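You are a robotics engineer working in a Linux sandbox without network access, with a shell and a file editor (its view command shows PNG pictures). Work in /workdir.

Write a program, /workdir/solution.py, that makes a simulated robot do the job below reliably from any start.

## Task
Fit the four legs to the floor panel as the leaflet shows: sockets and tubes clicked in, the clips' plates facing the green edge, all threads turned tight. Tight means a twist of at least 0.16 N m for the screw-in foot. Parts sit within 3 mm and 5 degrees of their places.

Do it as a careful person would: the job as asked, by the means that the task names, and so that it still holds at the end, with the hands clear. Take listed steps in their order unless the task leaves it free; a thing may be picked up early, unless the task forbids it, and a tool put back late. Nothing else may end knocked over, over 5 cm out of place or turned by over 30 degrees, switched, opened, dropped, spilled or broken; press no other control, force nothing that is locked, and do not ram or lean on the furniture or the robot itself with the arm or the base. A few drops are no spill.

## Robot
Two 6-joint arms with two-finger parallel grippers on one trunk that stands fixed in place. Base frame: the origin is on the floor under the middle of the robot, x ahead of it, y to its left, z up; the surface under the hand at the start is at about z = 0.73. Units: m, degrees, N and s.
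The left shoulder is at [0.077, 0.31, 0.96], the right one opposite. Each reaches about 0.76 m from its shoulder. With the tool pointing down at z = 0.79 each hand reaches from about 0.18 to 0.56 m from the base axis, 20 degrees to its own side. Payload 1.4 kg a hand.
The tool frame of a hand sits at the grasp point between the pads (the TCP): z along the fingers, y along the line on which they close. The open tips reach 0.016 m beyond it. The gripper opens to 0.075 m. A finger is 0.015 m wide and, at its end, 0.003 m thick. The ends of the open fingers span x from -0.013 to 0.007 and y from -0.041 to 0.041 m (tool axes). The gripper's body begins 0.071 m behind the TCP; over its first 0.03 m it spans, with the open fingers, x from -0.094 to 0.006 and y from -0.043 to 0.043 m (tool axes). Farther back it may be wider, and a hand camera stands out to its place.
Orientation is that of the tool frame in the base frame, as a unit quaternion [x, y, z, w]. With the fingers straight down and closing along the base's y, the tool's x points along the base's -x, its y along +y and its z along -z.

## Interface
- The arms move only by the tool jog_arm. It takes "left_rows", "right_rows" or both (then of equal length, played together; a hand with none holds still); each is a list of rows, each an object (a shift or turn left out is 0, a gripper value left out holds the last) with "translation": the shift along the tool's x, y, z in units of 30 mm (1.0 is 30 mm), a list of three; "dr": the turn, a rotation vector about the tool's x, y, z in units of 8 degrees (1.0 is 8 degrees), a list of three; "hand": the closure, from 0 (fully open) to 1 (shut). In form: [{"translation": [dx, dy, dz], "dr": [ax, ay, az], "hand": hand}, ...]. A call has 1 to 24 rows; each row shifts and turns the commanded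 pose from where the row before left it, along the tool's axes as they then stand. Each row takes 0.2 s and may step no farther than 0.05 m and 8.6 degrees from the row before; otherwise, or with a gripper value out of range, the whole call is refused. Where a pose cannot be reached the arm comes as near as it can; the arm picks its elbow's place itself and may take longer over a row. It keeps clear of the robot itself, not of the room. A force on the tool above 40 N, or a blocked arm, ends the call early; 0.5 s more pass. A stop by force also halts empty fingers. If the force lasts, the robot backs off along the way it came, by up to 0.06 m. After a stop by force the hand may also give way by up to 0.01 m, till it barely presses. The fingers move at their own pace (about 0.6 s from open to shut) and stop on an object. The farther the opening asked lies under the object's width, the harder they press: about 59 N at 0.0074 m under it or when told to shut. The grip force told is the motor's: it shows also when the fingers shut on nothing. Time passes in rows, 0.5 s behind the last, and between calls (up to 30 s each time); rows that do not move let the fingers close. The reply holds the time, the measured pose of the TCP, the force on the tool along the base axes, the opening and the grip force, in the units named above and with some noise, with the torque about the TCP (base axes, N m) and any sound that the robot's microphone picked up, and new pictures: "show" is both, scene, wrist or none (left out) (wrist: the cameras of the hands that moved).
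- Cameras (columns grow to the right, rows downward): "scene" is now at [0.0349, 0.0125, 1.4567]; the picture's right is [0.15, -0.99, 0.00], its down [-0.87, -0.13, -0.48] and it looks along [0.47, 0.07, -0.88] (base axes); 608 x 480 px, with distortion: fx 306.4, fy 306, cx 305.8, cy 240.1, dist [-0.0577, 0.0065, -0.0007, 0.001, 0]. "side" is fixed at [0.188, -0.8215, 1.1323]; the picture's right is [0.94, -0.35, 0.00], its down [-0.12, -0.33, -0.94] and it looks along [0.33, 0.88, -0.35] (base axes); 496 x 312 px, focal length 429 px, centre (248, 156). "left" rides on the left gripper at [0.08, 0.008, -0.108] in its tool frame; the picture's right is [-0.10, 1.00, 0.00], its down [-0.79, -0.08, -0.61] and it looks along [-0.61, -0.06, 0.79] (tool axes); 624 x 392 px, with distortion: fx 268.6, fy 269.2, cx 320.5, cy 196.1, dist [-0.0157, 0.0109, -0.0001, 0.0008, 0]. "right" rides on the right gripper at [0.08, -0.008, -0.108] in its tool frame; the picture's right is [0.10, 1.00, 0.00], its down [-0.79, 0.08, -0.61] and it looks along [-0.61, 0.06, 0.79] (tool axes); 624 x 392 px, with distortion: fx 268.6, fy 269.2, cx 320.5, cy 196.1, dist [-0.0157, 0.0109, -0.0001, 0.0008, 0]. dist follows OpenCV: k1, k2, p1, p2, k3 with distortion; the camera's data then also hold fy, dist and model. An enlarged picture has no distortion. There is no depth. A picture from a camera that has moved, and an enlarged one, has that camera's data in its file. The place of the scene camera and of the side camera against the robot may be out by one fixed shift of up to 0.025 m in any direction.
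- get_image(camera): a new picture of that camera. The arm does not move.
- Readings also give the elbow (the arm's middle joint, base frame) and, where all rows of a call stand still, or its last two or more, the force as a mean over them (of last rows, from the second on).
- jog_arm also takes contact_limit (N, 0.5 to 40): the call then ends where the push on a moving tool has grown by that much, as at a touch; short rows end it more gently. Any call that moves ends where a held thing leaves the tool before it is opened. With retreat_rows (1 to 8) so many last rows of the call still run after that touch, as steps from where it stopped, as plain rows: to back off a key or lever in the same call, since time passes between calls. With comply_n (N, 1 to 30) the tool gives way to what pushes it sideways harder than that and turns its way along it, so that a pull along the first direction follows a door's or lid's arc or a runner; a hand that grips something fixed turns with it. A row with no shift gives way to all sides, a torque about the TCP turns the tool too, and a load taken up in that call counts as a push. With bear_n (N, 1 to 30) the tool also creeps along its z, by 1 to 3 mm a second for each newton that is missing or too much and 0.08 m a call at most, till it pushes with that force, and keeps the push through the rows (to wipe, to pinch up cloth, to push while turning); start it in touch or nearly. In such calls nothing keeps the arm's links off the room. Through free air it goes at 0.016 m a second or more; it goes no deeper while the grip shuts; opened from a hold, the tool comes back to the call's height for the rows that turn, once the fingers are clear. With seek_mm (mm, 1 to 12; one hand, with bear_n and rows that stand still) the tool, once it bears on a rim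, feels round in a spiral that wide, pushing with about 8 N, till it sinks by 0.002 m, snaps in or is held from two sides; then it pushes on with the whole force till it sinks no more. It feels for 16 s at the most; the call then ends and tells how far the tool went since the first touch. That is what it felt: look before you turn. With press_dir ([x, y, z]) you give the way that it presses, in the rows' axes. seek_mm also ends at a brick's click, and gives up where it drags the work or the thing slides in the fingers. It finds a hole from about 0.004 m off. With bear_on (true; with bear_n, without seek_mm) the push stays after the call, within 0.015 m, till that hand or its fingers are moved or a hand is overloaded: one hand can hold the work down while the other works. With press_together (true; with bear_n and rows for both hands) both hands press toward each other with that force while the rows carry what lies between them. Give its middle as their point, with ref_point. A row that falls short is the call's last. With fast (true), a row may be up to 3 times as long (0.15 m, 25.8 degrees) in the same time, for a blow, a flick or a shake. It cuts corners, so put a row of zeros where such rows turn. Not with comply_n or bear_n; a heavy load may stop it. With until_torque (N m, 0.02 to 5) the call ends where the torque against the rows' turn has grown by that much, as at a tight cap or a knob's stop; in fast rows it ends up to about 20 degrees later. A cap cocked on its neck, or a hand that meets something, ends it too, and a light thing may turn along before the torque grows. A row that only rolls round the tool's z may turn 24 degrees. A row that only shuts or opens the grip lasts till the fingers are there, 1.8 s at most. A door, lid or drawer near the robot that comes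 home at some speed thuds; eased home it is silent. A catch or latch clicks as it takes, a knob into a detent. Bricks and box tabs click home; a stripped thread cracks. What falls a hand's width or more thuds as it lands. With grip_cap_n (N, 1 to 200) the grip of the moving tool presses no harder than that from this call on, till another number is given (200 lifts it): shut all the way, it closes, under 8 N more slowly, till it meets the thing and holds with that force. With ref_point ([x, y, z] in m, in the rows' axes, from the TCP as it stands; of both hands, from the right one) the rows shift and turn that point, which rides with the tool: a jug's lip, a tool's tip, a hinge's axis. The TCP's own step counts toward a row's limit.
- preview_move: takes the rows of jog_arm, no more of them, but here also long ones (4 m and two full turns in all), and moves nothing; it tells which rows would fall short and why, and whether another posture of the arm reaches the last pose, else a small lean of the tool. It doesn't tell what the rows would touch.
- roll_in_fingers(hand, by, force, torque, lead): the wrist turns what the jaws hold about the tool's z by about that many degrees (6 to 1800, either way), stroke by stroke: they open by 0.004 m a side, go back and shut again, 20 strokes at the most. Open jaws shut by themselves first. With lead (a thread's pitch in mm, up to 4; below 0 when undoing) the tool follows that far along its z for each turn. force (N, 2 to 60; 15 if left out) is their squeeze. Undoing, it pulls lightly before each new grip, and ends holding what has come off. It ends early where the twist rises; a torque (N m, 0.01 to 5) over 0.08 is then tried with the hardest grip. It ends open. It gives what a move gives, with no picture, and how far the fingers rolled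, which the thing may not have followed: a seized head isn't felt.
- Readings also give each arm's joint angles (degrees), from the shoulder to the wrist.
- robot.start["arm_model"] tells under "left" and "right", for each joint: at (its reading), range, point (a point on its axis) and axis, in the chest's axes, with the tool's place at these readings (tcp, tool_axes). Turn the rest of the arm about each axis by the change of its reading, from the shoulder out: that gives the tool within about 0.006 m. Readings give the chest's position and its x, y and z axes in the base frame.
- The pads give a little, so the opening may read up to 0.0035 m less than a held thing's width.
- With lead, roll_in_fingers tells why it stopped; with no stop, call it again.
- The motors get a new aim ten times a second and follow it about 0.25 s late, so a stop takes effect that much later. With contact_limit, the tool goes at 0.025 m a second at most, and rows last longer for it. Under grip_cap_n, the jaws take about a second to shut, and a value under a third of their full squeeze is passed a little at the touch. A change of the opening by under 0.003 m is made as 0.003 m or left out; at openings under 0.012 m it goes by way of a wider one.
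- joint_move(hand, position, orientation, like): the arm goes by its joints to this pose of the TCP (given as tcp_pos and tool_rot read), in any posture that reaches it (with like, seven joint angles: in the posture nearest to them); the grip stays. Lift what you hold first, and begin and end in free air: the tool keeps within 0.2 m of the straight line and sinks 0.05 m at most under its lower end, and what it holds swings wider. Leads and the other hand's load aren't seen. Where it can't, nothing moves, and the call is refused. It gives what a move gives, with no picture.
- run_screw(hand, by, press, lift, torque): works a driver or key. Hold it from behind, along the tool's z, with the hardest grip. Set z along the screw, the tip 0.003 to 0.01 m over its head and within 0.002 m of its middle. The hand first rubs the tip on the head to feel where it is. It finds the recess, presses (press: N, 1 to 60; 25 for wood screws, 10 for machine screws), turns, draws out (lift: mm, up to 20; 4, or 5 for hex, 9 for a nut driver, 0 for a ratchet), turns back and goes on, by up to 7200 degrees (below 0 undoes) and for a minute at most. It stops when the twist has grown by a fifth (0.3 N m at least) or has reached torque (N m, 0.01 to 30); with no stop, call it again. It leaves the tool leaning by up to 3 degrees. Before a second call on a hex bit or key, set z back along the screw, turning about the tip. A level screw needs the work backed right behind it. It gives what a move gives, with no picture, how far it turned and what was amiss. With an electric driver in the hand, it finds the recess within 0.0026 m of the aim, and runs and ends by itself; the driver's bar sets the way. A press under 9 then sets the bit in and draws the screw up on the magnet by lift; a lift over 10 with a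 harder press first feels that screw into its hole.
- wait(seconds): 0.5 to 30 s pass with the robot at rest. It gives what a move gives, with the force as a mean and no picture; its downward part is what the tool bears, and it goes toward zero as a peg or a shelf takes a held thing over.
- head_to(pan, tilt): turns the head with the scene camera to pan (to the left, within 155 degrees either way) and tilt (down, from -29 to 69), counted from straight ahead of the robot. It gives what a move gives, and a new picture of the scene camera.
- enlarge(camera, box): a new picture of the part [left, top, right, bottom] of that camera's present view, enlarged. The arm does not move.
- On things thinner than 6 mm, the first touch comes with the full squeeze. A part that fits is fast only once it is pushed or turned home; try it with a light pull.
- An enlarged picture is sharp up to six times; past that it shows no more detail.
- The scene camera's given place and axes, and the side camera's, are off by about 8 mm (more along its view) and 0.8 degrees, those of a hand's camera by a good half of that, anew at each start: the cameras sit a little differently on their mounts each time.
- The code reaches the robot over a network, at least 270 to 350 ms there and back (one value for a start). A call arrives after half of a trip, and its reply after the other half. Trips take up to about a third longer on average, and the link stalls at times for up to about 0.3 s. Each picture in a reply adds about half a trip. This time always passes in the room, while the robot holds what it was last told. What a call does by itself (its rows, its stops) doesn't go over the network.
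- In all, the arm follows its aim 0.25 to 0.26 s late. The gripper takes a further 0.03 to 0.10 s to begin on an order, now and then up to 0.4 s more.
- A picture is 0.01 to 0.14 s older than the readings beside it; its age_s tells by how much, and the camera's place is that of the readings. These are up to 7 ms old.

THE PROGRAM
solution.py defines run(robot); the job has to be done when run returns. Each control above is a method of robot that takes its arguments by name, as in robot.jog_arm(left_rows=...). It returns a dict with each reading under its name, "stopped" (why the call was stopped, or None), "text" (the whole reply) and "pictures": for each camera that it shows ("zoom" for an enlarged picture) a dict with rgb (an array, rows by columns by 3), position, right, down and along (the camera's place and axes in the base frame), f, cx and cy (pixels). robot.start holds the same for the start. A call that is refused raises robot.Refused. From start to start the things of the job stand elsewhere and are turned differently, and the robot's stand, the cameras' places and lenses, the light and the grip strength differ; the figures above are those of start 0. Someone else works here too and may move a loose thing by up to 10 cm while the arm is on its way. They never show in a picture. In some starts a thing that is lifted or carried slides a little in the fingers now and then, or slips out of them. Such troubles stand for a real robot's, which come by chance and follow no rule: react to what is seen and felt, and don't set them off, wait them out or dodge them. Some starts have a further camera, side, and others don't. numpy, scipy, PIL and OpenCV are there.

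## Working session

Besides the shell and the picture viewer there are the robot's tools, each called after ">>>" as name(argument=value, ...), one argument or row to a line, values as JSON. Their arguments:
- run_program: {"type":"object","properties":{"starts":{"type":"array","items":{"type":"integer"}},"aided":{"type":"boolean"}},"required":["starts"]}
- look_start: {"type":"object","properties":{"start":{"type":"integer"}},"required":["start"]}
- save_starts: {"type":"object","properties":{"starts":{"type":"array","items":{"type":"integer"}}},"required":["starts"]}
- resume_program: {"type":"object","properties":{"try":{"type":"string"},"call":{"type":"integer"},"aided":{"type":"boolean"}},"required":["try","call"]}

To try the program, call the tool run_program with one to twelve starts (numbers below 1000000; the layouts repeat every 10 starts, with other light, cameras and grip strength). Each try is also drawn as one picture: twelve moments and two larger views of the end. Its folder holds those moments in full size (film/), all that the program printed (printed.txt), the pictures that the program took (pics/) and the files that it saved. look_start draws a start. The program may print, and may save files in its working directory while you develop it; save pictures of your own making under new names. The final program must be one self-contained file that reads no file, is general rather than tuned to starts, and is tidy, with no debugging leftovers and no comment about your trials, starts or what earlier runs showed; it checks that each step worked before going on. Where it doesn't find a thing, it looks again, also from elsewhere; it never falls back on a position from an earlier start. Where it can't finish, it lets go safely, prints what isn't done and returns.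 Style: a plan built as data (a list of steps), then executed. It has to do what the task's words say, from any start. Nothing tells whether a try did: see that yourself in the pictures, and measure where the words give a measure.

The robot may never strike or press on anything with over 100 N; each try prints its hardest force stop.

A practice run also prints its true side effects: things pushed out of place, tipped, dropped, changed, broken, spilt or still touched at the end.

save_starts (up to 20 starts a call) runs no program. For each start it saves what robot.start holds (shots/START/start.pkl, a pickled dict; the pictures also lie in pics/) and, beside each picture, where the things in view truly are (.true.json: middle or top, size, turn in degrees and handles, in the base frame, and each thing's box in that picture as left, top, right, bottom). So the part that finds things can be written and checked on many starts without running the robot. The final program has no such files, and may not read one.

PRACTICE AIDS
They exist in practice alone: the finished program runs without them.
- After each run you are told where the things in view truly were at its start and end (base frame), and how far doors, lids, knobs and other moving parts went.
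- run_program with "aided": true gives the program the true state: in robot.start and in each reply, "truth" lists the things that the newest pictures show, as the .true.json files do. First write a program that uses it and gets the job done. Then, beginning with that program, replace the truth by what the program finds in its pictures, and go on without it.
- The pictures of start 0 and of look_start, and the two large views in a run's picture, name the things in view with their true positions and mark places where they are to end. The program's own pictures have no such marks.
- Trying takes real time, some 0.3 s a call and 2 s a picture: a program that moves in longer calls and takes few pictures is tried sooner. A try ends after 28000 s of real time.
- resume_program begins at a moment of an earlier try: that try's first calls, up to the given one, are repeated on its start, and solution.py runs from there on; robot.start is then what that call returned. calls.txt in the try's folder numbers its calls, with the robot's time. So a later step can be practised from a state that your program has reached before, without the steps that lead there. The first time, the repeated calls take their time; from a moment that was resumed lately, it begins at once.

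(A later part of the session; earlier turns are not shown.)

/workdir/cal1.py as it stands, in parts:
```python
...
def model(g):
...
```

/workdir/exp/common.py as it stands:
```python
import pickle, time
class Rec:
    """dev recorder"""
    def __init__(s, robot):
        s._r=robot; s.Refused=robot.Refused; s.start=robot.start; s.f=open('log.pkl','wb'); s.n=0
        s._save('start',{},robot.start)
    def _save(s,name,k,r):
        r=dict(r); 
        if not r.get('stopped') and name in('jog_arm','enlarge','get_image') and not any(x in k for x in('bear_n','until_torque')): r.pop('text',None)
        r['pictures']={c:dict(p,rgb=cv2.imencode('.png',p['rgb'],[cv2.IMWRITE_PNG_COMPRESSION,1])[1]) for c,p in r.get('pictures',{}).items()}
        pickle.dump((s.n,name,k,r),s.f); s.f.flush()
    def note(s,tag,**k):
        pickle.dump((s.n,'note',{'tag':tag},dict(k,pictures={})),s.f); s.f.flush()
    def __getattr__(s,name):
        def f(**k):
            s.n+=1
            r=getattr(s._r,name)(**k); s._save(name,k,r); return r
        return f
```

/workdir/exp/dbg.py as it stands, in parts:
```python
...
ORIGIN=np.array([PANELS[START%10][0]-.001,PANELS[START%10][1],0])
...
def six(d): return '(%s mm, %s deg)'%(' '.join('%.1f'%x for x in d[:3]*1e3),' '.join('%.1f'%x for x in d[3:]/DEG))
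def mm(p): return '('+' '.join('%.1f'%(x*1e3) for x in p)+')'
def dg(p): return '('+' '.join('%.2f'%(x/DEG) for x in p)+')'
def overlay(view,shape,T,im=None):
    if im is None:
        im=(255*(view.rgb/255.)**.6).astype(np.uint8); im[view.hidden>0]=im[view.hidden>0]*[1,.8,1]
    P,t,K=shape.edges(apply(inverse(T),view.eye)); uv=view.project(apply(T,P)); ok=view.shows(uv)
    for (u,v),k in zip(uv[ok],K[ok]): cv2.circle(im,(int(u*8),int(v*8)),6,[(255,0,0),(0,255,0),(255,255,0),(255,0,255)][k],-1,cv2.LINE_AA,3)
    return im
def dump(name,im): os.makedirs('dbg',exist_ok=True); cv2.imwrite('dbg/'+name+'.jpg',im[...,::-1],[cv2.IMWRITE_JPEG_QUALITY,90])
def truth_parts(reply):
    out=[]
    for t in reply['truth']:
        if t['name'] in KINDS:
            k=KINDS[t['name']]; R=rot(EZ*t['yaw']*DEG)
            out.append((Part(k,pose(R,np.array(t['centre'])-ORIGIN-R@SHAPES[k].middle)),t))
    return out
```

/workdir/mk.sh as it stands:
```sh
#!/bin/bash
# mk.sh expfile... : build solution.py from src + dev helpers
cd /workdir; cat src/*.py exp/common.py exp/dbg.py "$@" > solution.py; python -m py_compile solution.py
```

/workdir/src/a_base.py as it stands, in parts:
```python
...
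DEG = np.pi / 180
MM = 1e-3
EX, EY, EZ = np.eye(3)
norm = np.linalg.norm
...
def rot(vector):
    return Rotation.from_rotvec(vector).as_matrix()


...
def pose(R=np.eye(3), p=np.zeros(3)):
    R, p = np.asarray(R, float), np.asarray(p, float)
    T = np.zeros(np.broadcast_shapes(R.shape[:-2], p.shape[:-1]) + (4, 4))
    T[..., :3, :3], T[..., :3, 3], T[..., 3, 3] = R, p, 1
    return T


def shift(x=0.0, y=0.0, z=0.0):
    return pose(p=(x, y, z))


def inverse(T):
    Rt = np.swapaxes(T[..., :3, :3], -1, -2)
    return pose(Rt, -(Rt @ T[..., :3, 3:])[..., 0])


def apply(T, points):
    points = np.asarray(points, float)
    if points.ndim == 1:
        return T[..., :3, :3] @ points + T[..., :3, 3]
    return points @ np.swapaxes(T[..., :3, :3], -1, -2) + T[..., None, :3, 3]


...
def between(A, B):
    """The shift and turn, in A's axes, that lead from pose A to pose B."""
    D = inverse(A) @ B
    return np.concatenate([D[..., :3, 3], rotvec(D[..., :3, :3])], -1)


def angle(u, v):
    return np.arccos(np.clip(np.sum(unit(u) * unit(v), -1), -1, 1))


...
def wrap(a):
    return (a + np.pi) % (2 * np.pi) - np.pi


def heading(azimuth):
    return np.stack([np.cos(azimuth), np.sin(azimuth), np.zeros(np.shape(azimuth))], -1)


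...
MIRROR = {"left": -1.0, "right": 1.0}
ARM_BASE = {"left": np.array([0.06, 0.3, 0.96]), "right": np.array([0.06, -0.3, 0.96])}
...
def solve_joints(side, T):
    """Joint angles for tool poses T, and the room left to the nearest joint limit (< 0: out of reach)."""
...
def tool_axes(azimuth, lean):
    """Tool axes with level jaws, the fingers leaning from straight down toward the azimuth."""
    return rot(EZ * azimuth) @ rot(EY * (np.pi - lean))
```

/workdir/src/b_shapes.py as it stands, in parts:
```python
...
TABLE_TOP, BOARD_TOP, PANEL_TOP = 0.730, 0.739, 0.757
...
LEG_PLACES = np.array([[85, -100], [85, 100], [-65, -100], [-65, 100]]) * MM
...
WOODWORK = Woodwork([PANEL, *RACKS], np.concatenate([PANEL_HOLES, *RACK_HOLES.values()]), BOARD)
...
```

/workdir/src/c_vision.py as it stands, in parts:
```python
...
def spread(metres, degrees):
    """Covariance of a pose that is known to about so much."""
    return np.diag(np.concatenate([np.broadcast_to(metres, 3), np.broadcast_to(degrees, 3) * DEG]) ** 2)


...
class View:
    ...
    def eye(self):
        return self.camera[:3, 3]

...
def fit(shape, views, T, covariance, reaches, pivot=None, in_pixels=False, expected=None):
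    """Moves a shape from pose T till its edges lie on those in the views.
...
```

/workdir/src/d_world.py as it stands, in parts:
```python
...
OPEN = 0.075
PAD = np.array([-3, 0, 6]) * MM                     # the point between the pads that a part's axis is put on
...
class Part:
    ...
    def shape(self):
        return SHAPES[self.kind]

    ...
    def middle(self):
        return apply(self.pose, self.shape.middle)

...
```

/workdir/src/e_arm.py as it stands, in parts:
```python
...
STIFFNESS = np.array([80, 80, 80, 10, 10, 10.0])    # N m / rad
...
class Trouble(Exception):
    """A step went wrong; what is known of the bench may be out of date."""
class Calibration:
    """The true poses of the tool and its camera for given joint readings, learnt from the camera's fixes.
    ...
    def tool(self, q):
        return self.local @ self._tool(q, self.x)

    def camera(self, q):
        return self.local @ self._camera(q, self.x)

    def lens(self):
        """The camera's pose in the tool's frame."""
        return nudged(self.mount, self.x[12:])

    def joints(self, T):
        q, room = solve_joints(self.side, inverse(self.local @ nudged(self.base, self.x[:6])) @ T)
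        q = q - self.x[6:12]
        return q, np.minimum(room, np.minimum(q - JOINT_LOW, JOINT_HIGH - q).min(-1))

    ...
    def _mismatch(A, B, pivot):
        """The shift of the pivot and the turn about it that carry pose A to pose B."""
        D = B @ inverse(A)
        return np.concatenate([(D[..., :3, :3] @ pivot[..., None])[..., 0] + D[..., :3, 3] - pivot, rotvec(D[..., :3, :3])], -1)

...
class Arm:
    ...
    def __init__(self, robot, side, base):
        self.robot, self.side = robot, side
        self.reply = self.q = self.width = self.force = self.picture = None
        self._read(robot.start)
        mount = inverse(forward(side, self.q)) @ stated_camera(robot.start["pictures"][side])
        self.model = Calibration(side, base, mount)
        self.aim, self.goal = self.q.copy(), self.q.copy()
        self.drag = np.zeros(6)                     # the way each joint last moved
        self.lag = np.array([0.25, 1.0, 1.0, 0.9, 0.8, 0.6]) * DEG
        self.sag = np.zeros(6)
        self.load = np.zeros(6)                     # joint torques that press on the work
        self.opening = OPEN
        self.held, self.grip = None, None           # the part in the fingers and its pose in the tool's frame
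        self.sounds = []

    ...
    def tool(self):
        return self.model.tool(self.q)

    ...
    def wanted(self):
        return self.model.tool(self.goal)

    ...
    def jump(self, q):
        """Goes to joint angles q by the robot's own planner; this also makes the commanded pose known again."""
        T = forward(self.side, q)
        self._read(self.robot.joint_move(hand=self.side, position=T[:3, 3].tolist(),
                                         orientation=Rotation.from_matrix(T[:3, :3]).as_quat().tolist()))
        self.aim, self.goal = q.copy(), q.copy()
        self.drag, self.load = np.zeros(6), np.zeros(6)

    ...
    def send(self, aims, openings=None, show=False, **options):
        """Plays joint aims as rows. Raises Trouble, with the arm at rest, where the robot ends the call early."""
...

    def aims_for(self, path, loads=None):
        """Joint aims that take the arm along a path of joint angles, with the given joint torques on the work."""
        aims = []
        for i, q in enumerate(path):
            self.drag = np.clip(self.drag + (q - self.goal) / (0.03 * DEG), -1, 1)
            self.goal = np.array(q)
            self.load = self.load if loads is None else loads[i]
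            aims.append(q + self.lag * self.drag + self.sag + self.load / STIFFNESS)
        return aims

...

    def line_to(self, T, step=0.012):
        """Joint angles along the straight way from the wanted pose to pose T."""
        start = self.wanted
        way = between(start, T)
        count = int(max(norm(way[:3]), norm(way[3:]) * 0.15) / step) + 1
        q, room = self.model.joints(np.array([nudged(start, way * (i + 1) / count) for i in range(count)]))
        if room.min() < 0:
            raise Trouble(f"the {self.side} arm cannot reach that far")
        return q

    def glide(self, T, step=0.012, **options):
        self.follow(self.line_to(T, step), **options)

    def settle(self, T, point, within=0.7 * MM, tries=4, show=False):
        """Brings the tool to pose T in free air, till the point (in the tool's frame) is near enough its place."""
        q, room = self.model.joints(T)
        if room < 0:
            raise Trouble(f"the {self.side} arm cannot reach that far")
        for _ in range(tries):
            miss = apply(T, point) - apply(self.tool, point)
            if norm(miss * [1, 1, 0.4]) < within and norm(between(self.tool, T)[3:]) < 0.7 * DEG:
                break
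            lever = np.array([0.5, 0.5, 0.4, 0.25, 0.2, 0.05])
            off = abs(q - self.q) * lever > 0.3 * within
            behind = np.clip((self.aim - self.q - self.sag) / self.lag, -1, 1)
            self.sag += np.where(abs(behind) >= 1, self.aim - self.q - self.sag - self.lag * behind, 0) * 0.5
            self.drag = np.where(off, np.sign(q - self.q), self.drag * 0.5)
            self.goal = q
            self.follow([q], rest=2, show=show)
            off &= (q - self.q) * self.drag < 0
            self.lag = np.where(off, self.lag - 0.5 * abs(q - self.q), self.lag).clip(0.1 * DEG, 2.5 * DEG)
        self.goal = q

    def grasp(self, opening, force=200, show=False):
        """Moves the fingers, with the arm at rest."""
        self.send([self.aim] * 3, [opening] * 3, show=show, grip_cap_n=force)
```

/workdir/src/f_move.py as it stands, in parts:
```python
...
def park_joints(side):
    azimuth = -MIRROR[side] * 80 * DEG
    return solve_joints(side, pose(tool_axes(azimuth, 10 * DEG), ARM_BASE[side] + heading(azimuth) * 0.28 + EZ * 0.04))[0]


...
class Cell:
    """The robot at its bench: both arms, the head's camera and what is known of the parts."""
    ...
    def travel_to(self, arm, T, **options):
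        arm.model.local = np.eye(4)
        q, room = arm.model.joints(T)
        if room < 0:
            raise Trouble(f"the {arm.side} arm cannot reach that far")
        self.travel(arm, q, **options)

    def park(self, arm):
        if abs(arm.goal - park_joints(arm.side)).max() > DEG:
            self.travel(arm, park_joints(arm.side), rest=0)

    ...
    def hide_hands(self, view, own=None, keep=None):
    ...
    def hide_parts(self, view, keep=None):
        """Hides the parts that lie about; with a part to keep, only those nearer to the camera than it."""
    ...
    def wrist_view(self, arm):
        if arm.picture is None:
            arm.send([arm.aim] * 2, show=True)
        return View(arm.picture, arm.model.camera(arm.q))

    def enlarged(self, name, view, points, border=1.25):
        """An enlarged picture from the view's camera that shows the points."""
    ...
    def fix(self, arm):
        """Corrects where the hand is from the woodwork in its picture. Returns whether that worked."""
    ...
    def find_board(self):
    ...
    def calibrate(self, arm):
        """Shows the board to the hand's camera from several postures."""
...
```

```bash
cd /workdir
cut -c1-200 runs/010_start8/printed.txt | head -42
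```

```text
  fix n5 t11 sup 0.96/336 surprise (-3.5 3.7 -2.6 mm, -0.6 -0.2 -0.4 deg) sd (0.2 0.1 0.2 mm, 0.0 0.1 0.0 deg) local (0.0 0.1 0.0 mm, -0.0 0.0 -0.0 deg)
  fix n6 t14 sup 0.94/284 surprise (1.3 -2.2 1.7 mm, -0.8 -0.1 -0.2 deg) sd (0.3 0.2 0.2 mm, 0.0 0.1 0.0 deg) local (-0.4 1.0 -0.5 mm, 0.2 -0.0 0.0 deg)
  fix n7 t19 sup 0.96/191 surprise (0.1 2.7 -0.1 mm, 0.1 -0.3 0.3 deg) sd (0.3 0.3 0.3 mm, 0.1 0.1 0.1 deg) local (-0.1 -1.6 0.1 mm, -0.0 0.1 -0.1 deg)
  fix n8 t23 sup 0.93/311 surprise (1.4 -1.8 0.5 mm, -0.3 -0.2 -0.1 deg) sd (0.4 0.2 0.2 mm, 0.0 0.1 0.0 deg) local (-0.9 1.0 -0.1 mm, 0.2 0.1 0.1 deg)
left (8.0 14.3 -1.5 mm, -0.0 -0.1 -0.2 deg) (-0.03 -0.12 0.00 0.54 -1.38 1.49) (-3.0 -1.3 7.7 mm, -0.5 -0.1 -0.1 deg)
arrive (2.9 0.2 2.8) (0.09 0.02 -0.78 0.59 -0.32 0.04) drag [ 1.  1.  1. -1.  1. -1.]
  fix n9 t26 sup 0.93/199 surprise (1.3 0.3 -0.5 mm, -0.1 0.0 0.2 deg) sd (0.1 0.1 0.1 mm, 0.0 0.1 0.0 deg) local (-0.4 -0.4 0.2 mm, 0.1 -0.0 -0.2 deg)
   settle (0.0 -0.9 -2.2) (-0.07 0.22 0.18 -0.52 0.09 0.01) drag [ 1.   1.  -1.   1.  -1.  -0.5] lag (0.21 1.00 0.91 0.64 0.75 0.60) sag (0.04 0.01 0.00 0.00 0.00 0.00)
   settle (2.9 -0.9 1.0) (0.08 0.17 -0.57 0.08 -0.01 0.01) drag [-1.   1.   1.  -1.   1.  -0.2] lag (0.18 1.00 0.62 0.60 0.75 0.60) sag (0.04 0.12 0.00 0.00 0.00 0.00)
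   settle (2.0 -1.2 1.1) (-0.08 -0.18 0.04 -0.42 -0.11 0.01) drag [ 1.   1.  -1.   1.   0.5 -0.1] lag (0.14 0.91 0.60 0.39 0.75 0.60) sag (0.04 0.21 0.00 0.00 0.00 0.00)
   settle (0.8 -0.9 0.4) (-0.01 -0.08 0.03 -0.22 0.09 0.01) drag [-1.  -1.   1.  -1.  -1.  -0.1] lag (0.14 0.91 0.60 0.39 0.70 0.60) sag (0.04 0.21 0.00 0.00 0.00 0.00)
  fix n14 t33 sup 0.94/203 surprise (0.3 -0.1 0.8 mm, 0.1 -0.2 -0.0 deg) sd (0.1 0.1 0.1 mm, 0.0 0.1 0.0 deg) local (-0.5 -0.3 -0.5 mm, -0.0 0.1 -0.1 deg)
   down (0.6 -0.2 -0.2) (0.05 0.01 0.02 -0.16 0.07 -0.08) drag [-1.   1.   1.  -1.  -1.   0.4]
  fix n16 t36 sup 0.93/162 surprise (-0.6 -0.7 -0.8 mm, 0.0 0.0 -0.2 deg) sd (0.1 0.1 0.1 mm, 0.0 0.1 0.0 deg) local (0.1 0.4 0.2 mm, -0.1 0.1 0.1 deg)
arrive (-0.6 0.2 0.9) (0.05 -0.27 0.30 -0.08 0.20 0.06) drag [ 1.  1.  1. -1. -1.  1.]
  fix n17 t40 sup 0.95/130 surprise (1.3 2.5 0.5 mm, 0.2 -0.2 0.2 deg) sd (0.5 0.1 0.3 mm, 0.1 0.1 0.1 deg) local (-1.0 -1.3 -0.4 mm, -0.0 0.1 -0.2 deg)
   settle (3.9 1.1 4.4) (0.21 -0.28 -0.30 -0.10 -0.07 0.17) drag [ 1. -1.  1. -1.  1.  1.] lag (0.14 0.91 0.46 0.39 0.67 0.60) sag (0.07 0.21 0.15 -0.04 0.00 0.03)
   settle (2.6 -0.5 4.0) (0.09 -0.26 -0.27 -0.00 0.13 0.07) drag [ 1.  -1.  -1.  -1.  -1.   0.5] lag (0.14 0.91 0.46 0.39 0.60 0.60) sag (0.18 0.07 0.15 -0.09 0.00 0.11)
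   settle (2.6 -0.2 3.7) (0.04 -0.23 -0.28 -0.00 -0.07 0.17) drag [ 1.  -1.  -1.  -0.5  1.   0.2] lag (0.14 0.91 0.46 0.39 0.57 0.60) sag (0.22 -0.06 0.01 -0.09 0.00 0.11)
   settle (2.1 -1.1 3.0) (-0.03 -0.14 -0.31 -0.00 0.03 0.07) drag [ 1.  -1.  -1.  -0.2 -1.   0.1] lag (0.12 0.91 0.46 0.39 0.55 0.60) sag (0.24 -0.17 -0.12 -0.09 0.00 0.11)
  fix n22 t47 sup 0.98/123 surprise (0.4 -0.1 1.6 mm, -0.1 -0.1 -0.0 deg) sd (0.5 0.1 0.3 mm, 0.1 0.1 0.1 deg) local (-1.1 -0.8 -1.5 mm, 0.1 0.2 -0.1 deg)
   down (-3.5 0.9 -6.0) (-0.02 0.35 0.57 -0.26 0.04 -0.10) drag [ 1.  1.  1. -1.  1.  1.]
  fix n24 t51 sup 1.00/126 surprise (-0.4 -0.1 -1.9 mm, 0.0 0.2 -0.0 deg) sd (0.5 0.1 0.3 mm, 0.1 0.1 0.1 deg) local (-0.5 -0.6 0.3 mm, 0.1 -0.0 -0.1 deg)
arrive (-0.9 1.2 -4.3) (0.08 0.10 0.92 -1.09 -0.01 -0.31) drag [-0.7  1.   1.  -1.  -0.8  1. ]
  fix n25 t54 sup 0.96/122 surprise (0.9 0.6 0.7 mm, -0.2 -0.1 0.2 deg) sd (0.3 0.2 0.1 mm, 0.1 0.1 0.1 deg) local (-0.6 -0.5 -0.4 mm, 0.2 0.1 -0.1 deg)
   settle (-1.2 0.8 -1.3) (0.02 0.01 0.13 0.16 0.03 -0.02) drag [ 1.   0.5  1.  -1.  -0.4 -1. ] lag (0.12 0.91 0.46 0.31 0.55 0.60) sag (0.24 -0.12 0.34 -0.64 0.00 0.11)
   settle (-1.0 0.7 -1.2) (0.03 0.03 0.08 0.16 0.03 -0.02) drag [ 0.5  0.2  1.   1.  -0.2 -0.5] lag (0.12 0.91 0.46 0.31 0.55 0.60) sag (0.25 -0.12 0.40 -0.64 0.00 0.10)
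   settle (1.6 -1.6 2.3) (-0.08 0.05 -0.50 0.16 -0.07 -0.02) drag [ 1.   1.   1.   1.  -0.1 -0.2] lag (0.10 0.91 0.20 0.31 0.55 0.60) sag (0.25 -0.12 0.44 -0.56 0.00 0.10)
   settle (1.5 -1.6 2.3) (-0.05 0.04 -0.48 0.16 0.03 -0.02) drag [-1.   1.  -1.   1.  -1.  -0.1] lag (0.10 0.91 0.20 0.31 0.54 0.60) sag (0.25 -0.10 0.44 -0.48 0.00 0.10)
  fix n30 t61 sup 0.98/124 surprise (-0.4 -0.2 0.5 mm, 0.0 0.0 0.1 deg) sd (0.3 0.2 0.1 mm, 0.1 0.1 0.1 deg) local (-0.2 -0.3 -0.7 mm, 0.2 0.1 -0.2 deg)
   down (-1.3 0.3 -5.1) (-0.07 0.55 -0.00 -0.14 -0.03 0.19) drag [-1.  1.  1. -1. -1. -1.]
  fix n32 t65 sup 0.93/121 surprise (-0.4 -0.5 -0.3 mm, -0.0 -0.0 0.0 deg) sd (0.3 0.1 0.1 mm, 0.1 0.1 0.1 deg) local (0.1 0.1 -0.3 mm, 0.2 0.1 -0.1 deg)
arrive (-1.4 -2.0 -2.4) (-0.35 0.47 -0.26 0.04 -0.06 0.17) drag [-1.  1.  1. -1.  1. -1.]
  fix n33 t68 sup 0.98/233 surprise (-1.6 -2.3 0.1 mm, -0.2 0.0 -0.2 deg) sd (0.1 0.2 0.2 mm, 0.0 0.1 0.0 deg) local (1.4 1.7 -0.0 mm, 0.2 -0.0 0.2 deg)
   settle (-1.4 -3.2 -0.5) (-0.41 0.13 -0.08 -0.18 0.02 0.03) drag [-1.   1.  -1.  -1.   1.  -0.5] lag (0.10 0.91 0.20 0.31 0.54 0.60) sag (0.08 0.14 0.44 -0.48 0.00 0.10)
   settle (-0.9 -0.2 -0.6) (-0.03 0.08 -0.03 0.12 0.12 -0.07) drag [-1.   1.  -1.  -1.   0.5 -0.2] lag (0.10 0.91 0.20 0.25 0.54 0.60) sag (-0.13 0.21 0.40 -0.56 0.01 0.10)
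   settle (-0.6 0.2 -0.6) (0.03 0.13 -0.14 0.22 0.12 -0.07) drag [-1.   1.  -1.   1.   1.  -0.1] lag (0.10 0.91 0.20 0.25 0.54 0.60) sag (-0.15 0.24 0.39 -0.56 0.01 0.10)
  fix n37 t74 sup 0.96/234 surprise (-0.2 -0.1 -0.2 mm, 0.1 -0.0 -0.1 deg) sd (0.1 0.2 0.2 mm, 0.0 0.1 0.0 deg) local (1.4 1.4 0.2 mm, 0.1 -0.0 0.3 deg)
   down (-0.2 -0.0 -0.9) (-0.02 0.18 -0.11 0.06 0.01 0.04) drag [-1.   1.   1.  -1.   0.9  1. ]
  fix n39 t78 sup 0.76/215 surprise (0.1 -0.2 -0.2 mm, -0.1 -0.1 0.0 deg) sd (0.1 0.1 0.1 mm, 0.0 0.1 0.0 deg) local (1.1 1.3 0.3 mm, 0.2 0.1 0.2 deg)
  fix n42 t89 sup 0.94/427 surprise (18.3 -6.3 2.5 mm, 0.6 4.2 1.2 deg) sd (0.2 0.2 0.2 mm, 0.0 0.1 0.0 deg) local (-0.1 0.1 -0.0 mm, 0.0 -0.1 0.0 deg)
  fix n43 t93 sup 0.94/390 surprise (-1.7 0.9 1.1 mm, -0.3 0.9 0.1 deg) sd (0.2 0.2 0.1 mm, 0.0 0.1 0.0 deg) local (0.4 -0.5 -0.3 mm, 0.1 -0.2 -0.0 deg)
```

```bash
cd /workdir && cat > exp/e6.py <<'E'
def run(robot):
    robot=Rec(robot); c=Cell(robot); c.find_board(); rg=np.random.default_rng(1); out=open('fr.txt','w')
    def P(*a): print(*a,file=out,flush=True)
    L=np.array([.4,1.3,1.3,1,.9,.7])*DEG
    for side,r,lean in(('left',.42,10),('right',.56,30)):
        arm=c.arms[side]; m=-MIRROR[side]; q0=solve_joints(side,pose(tool_axes(-m*.4,lean*DEG),ARM_BASE[side]+heading(-m*.4)*r-EZ*.06))[0]
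        arm.jump(q0-3*DEG); arm.send([q0-2*DEG,q0-DEG,q0,q0,q0]); P(side,'stairs')
        for d in [0,.1,.2,.3,.4,.5,.6,.7,.8,.3,-.2,-.7,-1.0,-1.2,-1.4,-1.6,-1.8,-2,-2.2,-2.4,-2.6,-2.8]:
            arm.send([q0+d*DEG]*2); P('%.1f'%d,dg(arm.q-q0),dg(arm.aim-arm.q))
        for name,amps in(('d1',[a*(-1)**i for i,a in enumerate(np.linspace(2.4,.6,14))]),('d2',[a*(-1)**i for i,a in enumerate(np.linspace(1.8,.7,10)) for _ in(0,1)]),('d3',[a*(-1)**i for i,a in enumerate(np.linspace(1.9,1.0,6))])):
            for i in range(4):
                t=q0+rg.uniform(-.7,.7,6)*DEG; arm.send([t+L*a for a in amps]+[t]); P(name,dg(t-arm.q))
        for name,prof in(('runup',[-1,-1,-.3,0,0,0]),('slow',[-1,-1,-.6,-.4,-.25,-.12,0,0,0]),('step',[-1,-1,0,0,0])):
            for i in range(4):
                t=q0+rg.uniform(-.3,.3,6)*DEG; arm.send([t+(2*L+.8*DEG)*a for a in prof]); P(name,dg(t-arm.q))
        arm.jump(park_joints(side))
E
./mk.sh exp/e6.py
```

```text
(no output)
```

>>> run_program(
  starts=[8],
)

```text
start 8: the program ran to its end; ended at 273 s after 117 calls; force stops 0; side effects: none; picture: runs/011_start8/film.png
truly, at the start (base frame, m): plinth clip middle [0.564, 0.353, 0.748], turned -70.0 degrees; plinth clip middle [0.625, 0.219, 0.748], turned 156.0 degrees; leg socket middle [0.315, 0.279, 0.757], turned 92.0 degrees; leg tube middle [0.306, 0.017, 0.755], turned -29.0 degrees; screw-in foot middle [0.535, -0.215, 0.762], turned -90.0 degrees; leg socket middle [0.545, 0.435, 0.757], turned 106.0 degrees; leg tube middle [0.302, -0.094, 0.755], turned 150.0 degrees; screw-in foot middle [0.375, -0.384, 0.758], turned 133.0 degrees; leg socket middle [0.649, 0.341, 0.757], turned -57.0 degrees; leg tube middle [0.488, -0.3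, 0.755], turned -179.0 degrees; screw-in foot middle [0.481, -0.512, 0.749], turned 105.0 degrees; leg socket middle [0.302, 0.203, 0.757], turned -87.0 degrees; leg tube middle [0.554, -0.429, 0.755], turned -78.0 degrees; screw-in foot middle [0.616, -0.289, 0.758], turned 165.0 degrees
truly, at the end (base frame, m): plinth clip middle [0.564, 0.353, 0.748], turned -70.0 degrees; plinth clip middle [0.625, 0.219, 0.748], turned 156.0 degrees; leg socket middle [0.315, 0.279, 0.757], turned 92.0 degrees; leg tube middle [0.306, 0.017, 0.755], turned -29.0 degrees; screw-in foot middle [0.535, -0.215, 0.762], turned -90.0 degrees; leg socket middle [0.545, 0.435, 0.757], turned 106.0 degrees; leg tube middle [0.302, -0.094, 0.755], turned 150.0 degrees; screw-in foot middle [0.375, -0.384, 0.758], turned 133.0 degrees; leg socket middle [0.649, 0.341, 0.757], turned -57.0 degrees; leg tube middle [0.488, -0.3, 0.755], turned -179.0 degrees; screw-in foot middle [0.481, -0.512, 0.749], turned 105.0 degrees; leg socket middle [0.302, 0.203, 0.757], turned -87.0 degrees; leg tube middle [0.554, -0.429, 0.755], turned -78.0 degrees; screw-in foot middle [0.616, -0.289, 0.758], turned 165.0 degrees
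truly, parts that move: way bar (green end pushed in: it drives in; red: o slides from -5 (shut) to 5 (open) mm: 5 at the start, 5 to 5 on the way, 5 at the end
```

```bash
cd /workdir && cat runs/011_start8/fr.txt
```

```text
left stairs
0.0 (-0.16 -1.23 -0.26 -0.65 -0.50 -0.50) (0.16 1.23 0.26 0.65 0.50 0.50)
0.1 (-0.13 -0.93 -0.29 -0.25 -0.40 -0.40) (0.23 1.03 0.39 0.35 0.50 0.50)
0.2 (-0.12 -0.89 -0.17 -0.25 -0.40 -0.30) (0.32 1.09 0.37 0.45 0.60 0.50)
0.3 (-0.08 -0.49 0.03 0.25 -0.20 -0.00) (0.38 0.79 0.27 0.05 0.50 0.30)
0.4 (0.04 -0.50 0.04 0.25 0.00 -0.00) (0.36 0.90 0.36 0.15 0.40 0.40)
0.5 (0.14 -0.49 0.37 0.25 0.00 -0.00) (0.36 0.99 0.13 0.25 0.50 0.50)
0.6 (0.23 -0.46 0.39 0.25 0.20 0.30) (0.37 1.06 0.21 0.35 0.40 0.30)
0.7 (0.22 -0.35 0.37 0.45 0.20 0.30) (0.48 1.05 0.33 0.25 0.50 0.40)
0.8 (0.35 -0.43 0.53 0.35 0.20 0.30) (0.45 1.23 0.27 0.45 0.60 0.50)
0.3 (0.29 -0.48 0.56 0.35 0.20 0.20) (0.01 0.78 -0.26 -0.05 0.10 0.10)
-0.2 (0.03 -0.43 0.35 0.35 0.10 0.20) (-0.23 0.23 -0.55 -0.55 -0.30 -0.40)
-0.7 (-0.44 -0.48 -0.18 -0.35 -0.10 -0.30) (-0.26 -0.22 -0.52 -0.35 -0.60 -0.40)
-1.0 (-0.79 -0.51 -0.35 -0.35 -0.50 -0.40) (-0.21 -0.49 -0.65 -0.65 -0.50 -0.60)
-1.2 (-0.88 -0.53 -0.40 -0.75 -0.70 -0.60) (-0.32 -0.67 -0.80 -0.45 -0.50 -0.60)
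-1.4 (-1.08 -0.54 -0.47 -0.75 -0.90 -1.00) (-0.32 -0.86 -0.93 -0.65 -0.50 -0.40)
-1.6 (-1.38 -0.58 -1.01 -1.05 -1.30 -1.00) (-0.22 -1.02 -0.59 -0.55 -0.30 -0.60)
-1.8 (-1.45 -0.62 -0.96 -1.35 -1.30 -1.30) (-0.35 -1.18 -0.84 -0.45 -0.50 -0.50)
-2.0 (-1.71 -0.61 -1.14 -1.35 -1.60 -1.40) (-0.29 -1.39 -0.86 -0.65 -0.40 -0.60)
-2.2 (-1.77 -0.70 -1.72 -1.45 -1.60 -1.70) (-0.43 -1.50 -0.48 -0.75 -0.60 -0.50)
-2.4 (-1.92 -0.79 -1.82 -1.65 -1.60 -1.70) (-0.48 -1.61 -0.58 -0.75 -0.80 -0.70)
-2.6 (-2.26 -0.80 -1.91 -1.85 -1.90 -2.10) (-0.34 -1.80 -0.69 -0.75 -0.70 -0.50)
-2.8 (-2.47 -0.91 -2.59 -1.85 -2.10 -2.40) (-0.33 -1.89 -0.21 -0.95 -0.70 -0.40)
d1 (-0.03 0.25 -0.00 -0.22 -0.06 -0.11)
d1 (-0.24 0.02 -0.53 -0.11 -0.15 -0.25)
d1 (0.14 0.01 -0.06 -0.21 0.09 -0.04)
d1 (0.16 0.04 -0.15 -0.35 -0.12 0.07)
d2 (-0.03 -0.14 0.35 -0.26 -0.08 0.16)
d2 (-0.02 -0.18 0.06 -0.16 -0.04 -0.02)
d2 (0.10 0.09 -0.85 0.14 -0.00 -0.01)
d2 (-0.11 0.13 0.31 -0.23 -0.08 -0.15)
d3 (0.01 -0.30 -0.31 -0.24 0.07 0.02)
d3 (0.07 -0.26 -0.51 0.06 0.03 0.06)
d3 (0.12 0.03 0.40 -0.54 0.07 -0.11)
d3 (0.01 0.09 -0.16 -0.10 0.11 -0.02)
runup (0.50 0.74 0.82 0.47 0.80 0.85)
runup (0.40 1.31 0.20 0.50 0.56 0.53)
runup (0.45 1.13 0.39 0.45 0.63 0.79)
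runup (0.43 1.10 0.91 0.46 0.56 0.65)
slow (0.27 1.09 0.85 0.29 0.39 0.46)
slow (0.53 1.01 0.97 0.16 0.73 0.72)
slow (0.44 1.19 0.65 0.40 0.65 0.66)
slow (0.42 1.21 0.69 0.41 0.60 0.57)
step (0.32 1.10 0.56 0.47 0.47 0.52)
step (0.46 1.22 0.57 0.44 0.69 0.85)
step (0.42 0.74 0.65 0.41 0.46 0.65)
step (0.24 0.93 0.91 0.25 0.63 0.38)
right stairs
0.0 (-0.06 -1.48 -0.02 -1.01 -0.30 -0.60) (0.06 1.48 0.02 1.01 0.30 0.60)
0.1 (-0.03 -1.50 0.04 -0.91 -0.30 -0.60) (0.13 1.60 0.06 1.01 0.40 0.70)
0.2 (-0.01 -1.46 0.11 -0.91 -0.30 -0.50) (0.21 1.66 0.09 1.11 0.50 0.70)
0.3 (0.02 -0.69 0.03 0.09 -0.10 -0.40) (0.28 0.99 0.27 0.21 0.40 0.70)
0.4 (0.02 -0.77 0.19 -0.01 -0.10 -0.20) (0.38 1.17 0.21 0.41 0.50 0.60)
0.5 (0.24 -0.65 0.09 0.09 0.20 -0.00) (0.26 1.15 0.41 0.41 0.30 0.50)
0.6 (0.26 -0.83 0.51 -0.11 0.20 0.10) (0.34 1.43 0.09 0.71 0.40 0.50)
0.7 (0.30 -0.92 0.87 -0.21 0.30 0.30) (0.40 1.62 -0.17 0.91 0.40 0.40)
0.8 (0.32 -0.27 0.41 0.19 0.20 0.20) (0.48 1.07 0.39 0.61 0.60 0.60)
0.3 (0.27 -0.33 0.52 0.09 0.20 0.20) (0.03 0.63 -0.22 0.21 0.10 0.10)
-0.2 (0.02 -0.11 0.06 0.29 0.10 0.20) (-0.22 -0.09 -0.26 -0.49 -0.30 -0.40)
-0.7 (-0.15 -0.15 0.10 0.09 -0.00 -0.00) (-0.55 -0.55 -0.80 -0.79 -0.70 -0.70)
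-1.0 (-0.59 -0.14 -0.05 -0.11 -0.50 -0.40) (-0.41 -0.86 -0.95 -0.89 -0.50 -0.60)
-1.2 (-0.85 -0.21 -0.10 -0.51 -0.80 -0.60) (-0.35 -0.99 -1.10 -0.69 -0.40 -0.60)
-1.4 (-0.87 -0.04 -0.70 -0.41 -0.80 -0.80) (-0.53 -1.36 -0.70 -0.99 -0.60 -0.60)
-1.6 (-1.12 0.07 -1.69 -0.31 -1.10 -1.00) (-0.48 -1.67 0.09 -1.29 -0.50 -0.60)
-1.8 (-1.40 -0.01 -1.64 -0.61 -1.50 -1.20) (-0.40 -1.79 -0.16 -1.19 -0.30 -0.60)
-2.0 (-1.64 -0.19 -1.34 -1.51 -1.70 -1.50) (-0.36 -1.81 -0.66 -0.49 -0.30 -0.50)
-2.2 (-1.74 -0.41 -1.71 -1.91 -1.80 -1.60) (-0.46 -1.79 -0.49 -0.29 -0.40 -0.60)
-2.4 (-1.84 -0.25 -2.11 -1.81 -1.80 -1.80) (-0.56 -2.15 -0.29 -0.59 -0.60 -0.60)
-2.6 (-2.17 -0.52 -2.04 -1.91 -2.10 -2.10) (-0.43 -2.08 -0.56 -0.69 -0.50 -0.50)
-2.8 (-2.39 -0.72 -2.06 -1.91 -2.30 -2.20) (-0.41 -2.08 -0.74 -0.89 -0.50 -0.60)
d1 (-0.04 -0.50 0.11 0.08 0.04 0.01)
d1 (0.02 0.05 -1.04 0.69 -0.03 0.03)
d1 (-0.10 -0.41 0.07 0.18 -0.15 -0.24)
d1 (-0.04 -0.43 -0.66 0.14 -0.05 -0.08)
d2 (0.02 -0.42 -1.02 0.31 0.10 -0.07)
d2 (-0.14 -0.79 0.84 -0.50 -0.04 -0.10)
d2 (0.02 -1.02 0.77 -0.43 0.02 0.02)
d2 (-0.03 -0.31 -0.81 0.25 -0.07 -0.22)
d3 (0.12 -0.19 -0.28 0.13 0.02 0.07)
d3 (0.06 -0.02 0.43 -0.25 0.11 0.05)
d3 (-0.04 -0.80 0.98 -0.69 -0.00 -0.05)
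d3 (0.16 -0.73 0.62 -0.21 0.04 0.06)
runup (0.23 1.49 0.48 0.65 0.60 0.47)
runup (0.41 1.39 0.67 0.54 0.77 0.58)
runup (0.46 1.40 0.75 0.33 0.77 0.77)
runup (0.09 1.80 -0.35 1.41 0.46 0.41)
slow (0.36 1.60 -0.45 1.57 0.56 0.36)
slow (0.28 1.51 -0.02 0.80 0.46 0.42)
slow (0.53 1.09 0.91 0.54 0.71 0.65)
slow (0.36 1.40 0.53 1.04 0.59 0.31)
step (0.50 1.69 -0.12 1.08 0.75 0.70)
step (0.52 1.52 -0.32 1.03 0.75 0.65)
step (0.28 1.09 0.76 0.87 0.48 0.46)
step (0.55 0.84 1.09 0.59 0.67 0.85)
```

```bash
cd /workdir
python - <<'E'
s=open('src/e_arm.py').read()
s=s.replace('''        self.lag = np.array([0.25, 1.0, 1.0, 0.9, 0.8, 0.6]) * DEG
        self.sag = np.zeros(6)
''','''        self.lag = np.array([[0.35, 1.35, 0.7, 0.6, 0.55, 0.55], [0.35, 1.05, 0.7, 0.6, 0.55, 0.55]]) * DEG   # back, forth
''')
i=s.index('    def aims_for'); j=s.index('    def line_to')
s=s[:i]+'''    def _weight(self, q):
        """The shoulder's friction grows with the reach."""
        reach = 0.264 * np.sin(q[1]) + 0.252 * np.sin(q[1] + q[2] - 14 * DEG)
        return np.array([1, np.clip(reach / 0.4, 0.4, 1.5), 1, 1, 1, 1])

    def _lead(self, q):
        back, forth = self.lag * self._weight(q)
        return (forth - back) / 2 + (forth + back) / 2 * self.drag

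    def aims_for(self, path, loads=None):
        """Joint aims that take the arm along a path of joint angles, with the given joint torques on the work."""
        aims = []
        for i, q in enumerate(path):
            self.drag = np.clip(self.drag + (q - self.goal) / (0.04 * DEG), -1, 1)
            self.goal = np.array(q)
            self.load = self.load if loads is None else loads[i]
            aims.append(q + self._lead(q) + self.load / STIFFNESS)
        return aims

    def follow(self, path, rest=2, **options):
        aims = self.aims_for(path)
        self.send(aims + aims[-1:] * rest, **options)

    def _learn_lag(self, before):
        """After a slow move in free air: the lag of each joint that was driven is what it still trails by."""
        for j in np.flatnonzero(abs(self.drag) == 1):
            way = int(self.drag[j] > 0)
            trail = (self.aim[j] - self.q[j]) * self.drag[j] / self._weight(self.q)[j]
            moved = (self.q[j] - before[j]) * self.drag[j] > 0.12 * DEG
            if moved or trail > self.lag[way, j]:
                self.lag[way, j] += 0.4 * np.clip(trail - self.lag[way, j], -0.6 * DEG, 0.6 * DEG)

    def nudge(self, step, **options):
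        """Moves the joints by a small step from where they are; those with none are left slack."""
        before = self.q
        self.goal, self.drag = self.q + step, np.sign(step)
        self.follow([self.goal], **options)
        self._learn_lag(before)

'''+s[j:]
i=s.index('    def glide'); j=s.index('    def grasp')
s=s[:i]+'''    def glide(self, T, step=0.012, **options):
        self.follow(self.line_to(T, step), **options)

    def point_jacobian(self, q, point):
        """How a point in the tool's frame moves in the board's frame with each joint (3, 6)."""
        return (apply(self.model.tool(q + 1e-5 * np.eye(6)), point) - apply(self.model.tool(q), point)).T / 1e-5

    def settle(self, T, point=PAD, within=1.5 * MM, above=0.0, tries=4, show=False):
        """Brings a point in the tool's frame to its place at pose T, in free air.

        With above, it stops that much short, so that the shoulder alone will lower it there. The big joints slip
        too far at a time, so the last of the error is taken up by the wrist. Returns the error that is left.
        """
        q, room = self.model.joints(T)
        if room < 0:
            raise Trouble(f"the {self.side} arm cannot reach that far")
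        J = self.point_jacobian(q, point)
        level = (np.eye(3) - np.outer(J[:, 1] / J[2, 1], EZ))[:2] if above else np.eye(3)[:2]
        q[1] += above / J[2, 1]
        for attempt in range(tries + 1):
            step = q - self.q
            miss, sunk, turned = level @ J @ step, J[2] @ step, norm(between(self.tool, self.model.tool(q))[3:])
            if attempt == tries or (norm(miss) < within and abs(sunk) < max(2.5 * MM, within) and turned < 1.3 * DEG):
                break
            if abs(sunk) < 2 * MM and abs(step[1:3]).max() < 1.2 * DEG and turned < 1.0 * DEG:
                step[1:3] = 0
            step *= abs(step) > np.array([0.3, 0.2, 0.3, 0, 0, 0.7]) * DEG
            step[3:5] += np.linalg.lstsq(level @ J[:, 3:5], miss - level @ J @ step, rcond=0.1)[0].clip(-DEG, DEG)
            step[3:5] *= abs(step[3:5]) * norm(J[:, 3:5], axis=0) > 0.5 * within
            self.nudge(step, show=show)
        return norm(miss)

'''+s[j:]
open('src/e_arm.py','w').write(s)
E
cat > src/g_work.py <<'E'
# --------------------------------------------------------------------------------------
# Handling parts
# --------------------------------------------------------------------------------------

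def in_axes(R, covariance):
    both = np.kron(np.eye(2), R)
    return both @ covariance @ both.T


def grasp_pose(height, lean, azimuth):
    """The tool's pose in a part's frame, with the pads on the part's axis at that height."""
    return pose(tool_axes(azimuth, lean), EZ * height) @ shift(*-PAD)


E
cat > exp/e7.py <<'E'
def note(self,tag,*a):
    if tag=='fix':
        arm,view,f=a
        if f.support[0]<.8: dump('%03d_fix'%self.robot.n,overlay(view,WOODWORK,np.eye(4)))
        if len(arm.model.fixes)>4 or f.support[0]<.8: print('  fix n%d t%.0f'%(self.robot.n,arm.reply['time']),'sup %.2f/%d'%(f.support[0],f.count[0]),'surprise',six(Calibration._mismatch(np.eye(4),f.pose,arm.tool[:3,3])))
Cell.note=note
def look_part(c,arm,part,tag='part'):
    v=c.wrist_view(arm); z=c.enlarged(arm.side,v,apply(part.pose,part.shape.points),1.5); c.hide_hands(z,arm); c.hide_parts(z,part)
    f=fit(part.shape,[z],part.pose,spread([.003,.003,.001],[3,3,10]),np.array([4,2.5,1.5,1,.7])*MM); dump('%03d_%s'%(c.robot.n,tag),overlay(z,part.shape,f.pose))
    print('  ',tag,'n%d'%c.robot.n,part.kind,'sup %.2f cre %.2f'%(f.support[0],f.creases),'moved',six(Calibration._mismatch(part.pose,f.pose,part.middle)),'at',mm(f.pose[:3,3])); c.robot.note('fit',kind=part.kind,pose=f.pose,camera=z.camera,hidden=np.packbits(z.hidden)); return f
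def look_hand(c,arm):
    part=arm.held; v=c.wrist_view(arm); tool=v.camera@inverse(arm.model.lens()); T=tool@arm.grip
    z=c.enlarged(arm.side,v,apply(T,part.shape.points),1.3); c.hide_hands(z,arm,part)
    f=fit(part.shape,[z],T,in_axes(tool[:3,:3],spread([.003,.001,.003],[1.5,6,1.5 if part.shape.round else 5])),np.array([4,2.5,1.5,1,.7])*MM); dump('%03d_hand'%c.robot.n,overlay(z,part.shape,f.pose))
    g=inverse(tool)@f.pose; print('   hand n%d'%c.robot.n,part.kind,'sup %.2f/%d cre %.2f'%(f.support[0],f.count[0],f.creases),'moved',six(Calibration._mismatch(arm.grip,g,PAD)),'sd',six(np.sqrt(np.diag(f.covariance))),'w',arm.width); arm.grip=g
    c.robot.note('fit',kind=part.kind,pose=f.pose,camera=z.camera,hidden=np.packbits(z.hidden))
def azim(arm,p): d=p-apply(arm.model.base,ARM_BASE[arm.side]); return np.arctan2(d[1],d[0])
def pick(c,arm,part,h,lean,daz=0,force=200,az=None):
    def G(): return pose(p=apply(part.pose,EZ*h))@grasp_pose(0,lean*DEG,azim(arm,part.middle)+daz*DEG if az is None else az)
    c.travel_to(arm,G()@shift(0,0,-.05),opening=OPEN,show=True); c.fix(arm); part.pose=look_part(c,arm,part).pose
    T=G(); arm.glide(T@shift(0,0,-.03),rest=0); arm.glide(T,.008); print('   at grasp',six(between(T,arm.tool))); arm.settle(T,tries=2); print('   settled',six(between(T,arm.tool)))
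    arm.grasp(0,force); arm.held,part.state=part,'held'; arm.grip=inverse(arm.tool)@part.pose; print('   shut',arm.width,arm.reply[arm.side+'_gripper_force'])
    arm.glide(shift(0,0,.05)@arm.wanted,show=True); look_hand(c,arm)
def tool_for(arm,P,az):
    # spin the part about its axis so that the tool has this azimuth
    T=P@inverse(arm.grip); y=T[:3,1]; return P@pose(rot(EZ*wrap(az+np.pi/2-np.arctan2(y[1],y[0]))))@inverse(arm.grip)
def state(c,arm,P,tag):
    W=arm.tool@arm.grip; r=arm.reply
    print('   ',tag,'n%d'%c.robot.n,'part-goal',mm(W[:3,3]-P[:3,3]),'tilt %.1f'%(angle(W[:3,2],EZ)/DEG),'F',arm.force.round(1),'M',r[arm.side+'_torque'],'w',arm.width,{k:v for k,v in r.items() if not k.startswith(('left','right','chest','head','time','text','pict','truth','stopped'))} or '')
def push(c,arm,q,point,F,n=4,rest=2,**k):
    load=arm.point_jacobian(q,point).T@(-EZ*F); aims=arm.aims_for(np.linspace(arm.goal,q,n+1)[1:],np.linspace(arm.load,load,n+1)[1:]); arm.send(aims+aims[-1:]*rest,**k)
def enter(c,arm,P,tip,depth,daz=0,az=None):
    az=azim(arm,P[:3,3])+daz*DEG if az is None else az
    def E(): return shift(0,0,depth-.001)@tool_for(arm,P,az)
    c.travel_to(arm,shift(0,0,.04)@E(),rest=0); arm.glide(shift(0,0,.008)@E(),.008,show=True); c.fix(arm); look_hand(c,arm)
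    point=apply(arm.grip,EZ*tip); n=c.robot.n; e=arm.settle(E(),point,.6*MM,.006,6,show=True); print('   settle %.1f in %d'%(e*1e3,c.robot.n-n),dg(arm.lag[0]),dg(arm.lag[1])); c.fix(arm); n=c.robot.n
    e=arm.settle(E(),point,.6*MM,.006,4); print('   settle %.1f in %d'%(e*1e3,c.robot.n-n)); state(c,arm,P,'hover')
    J=arm.point_jacobian(arm.q,point); dz=apply(arm.tool,point)[2]-apply(E(),point)[2]+.003
    arm.goal,arm.drag=arm.q.copy(),np.zeros(6); arm.follow(arm.q+np.linspace(0,1,5)[1:,None]*np.eye(6)[1]*-dz/J[2,1]); state(c,arm,P,'touch')
    return arm.model.joints(tool_for(arm,P,az))[0],point
def release(c,arm,P):
    part=arm.held; arm.load[:]=0; arm.nudge(np.zeros(6)); W=arm.tool@arm.grip; arm.grasp(min(OPEN,arm.width+.025)); arm.held=None; part.state='placed'; part.pose=W
    arm.glide(arm.wanted@shift(0,0,-.045),show=True); c.fix(arm); part.pose=look_part(c,arm,part,'placed').pose
def setup(robot):
    robot=Rec(robot); c=Cell(robot); c.find_board(); tp=truth_parts(robot.head_to(pan=0,tilt=58)); c.bench.parts=[p for p,t in tp]
    return c,lambda k,x,y:min((p for p,t in tp if p.kind==k),key=lambda p:norm(p.middle[:2]+ORIGIN[:2]-[x,y]))
def run(robot):
    c,near=setup(robot); L,R=c.arms.values(); c.calibrate(L)
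    for part,leg,lean in((near('socket',.504,.279),3,10),(near('socket',.386,.496),1,15)):
        pick(c,L,part,.019,lean); P=shift(*LEG_PLACES[leg],PANEL_TOP); q,point=enter(c,L,P,-.011,.011)
        for F in(0,3,6,10,14,18,22,26):
            push(c,L,q,point,F); state(c,L,P,'F%d'%F)
            if F==6: c.wrist_view(L); c.fix(L); state(c,L,P,'seen')
        c.wrist_view(L); c.fix(L); look_hand(c,L); state(c,L,P,'seen')
        for F in(0,-5): push(c,L,q,point,F); state(c,L,P,'F%d'%F)
        release(c,L,P)
    c.park(L); print(c.robot.head_to(pan=0,tilt=58)['text'][-200:])
E
./mk.sh exp/e7.py
```

```text
(no output)
```

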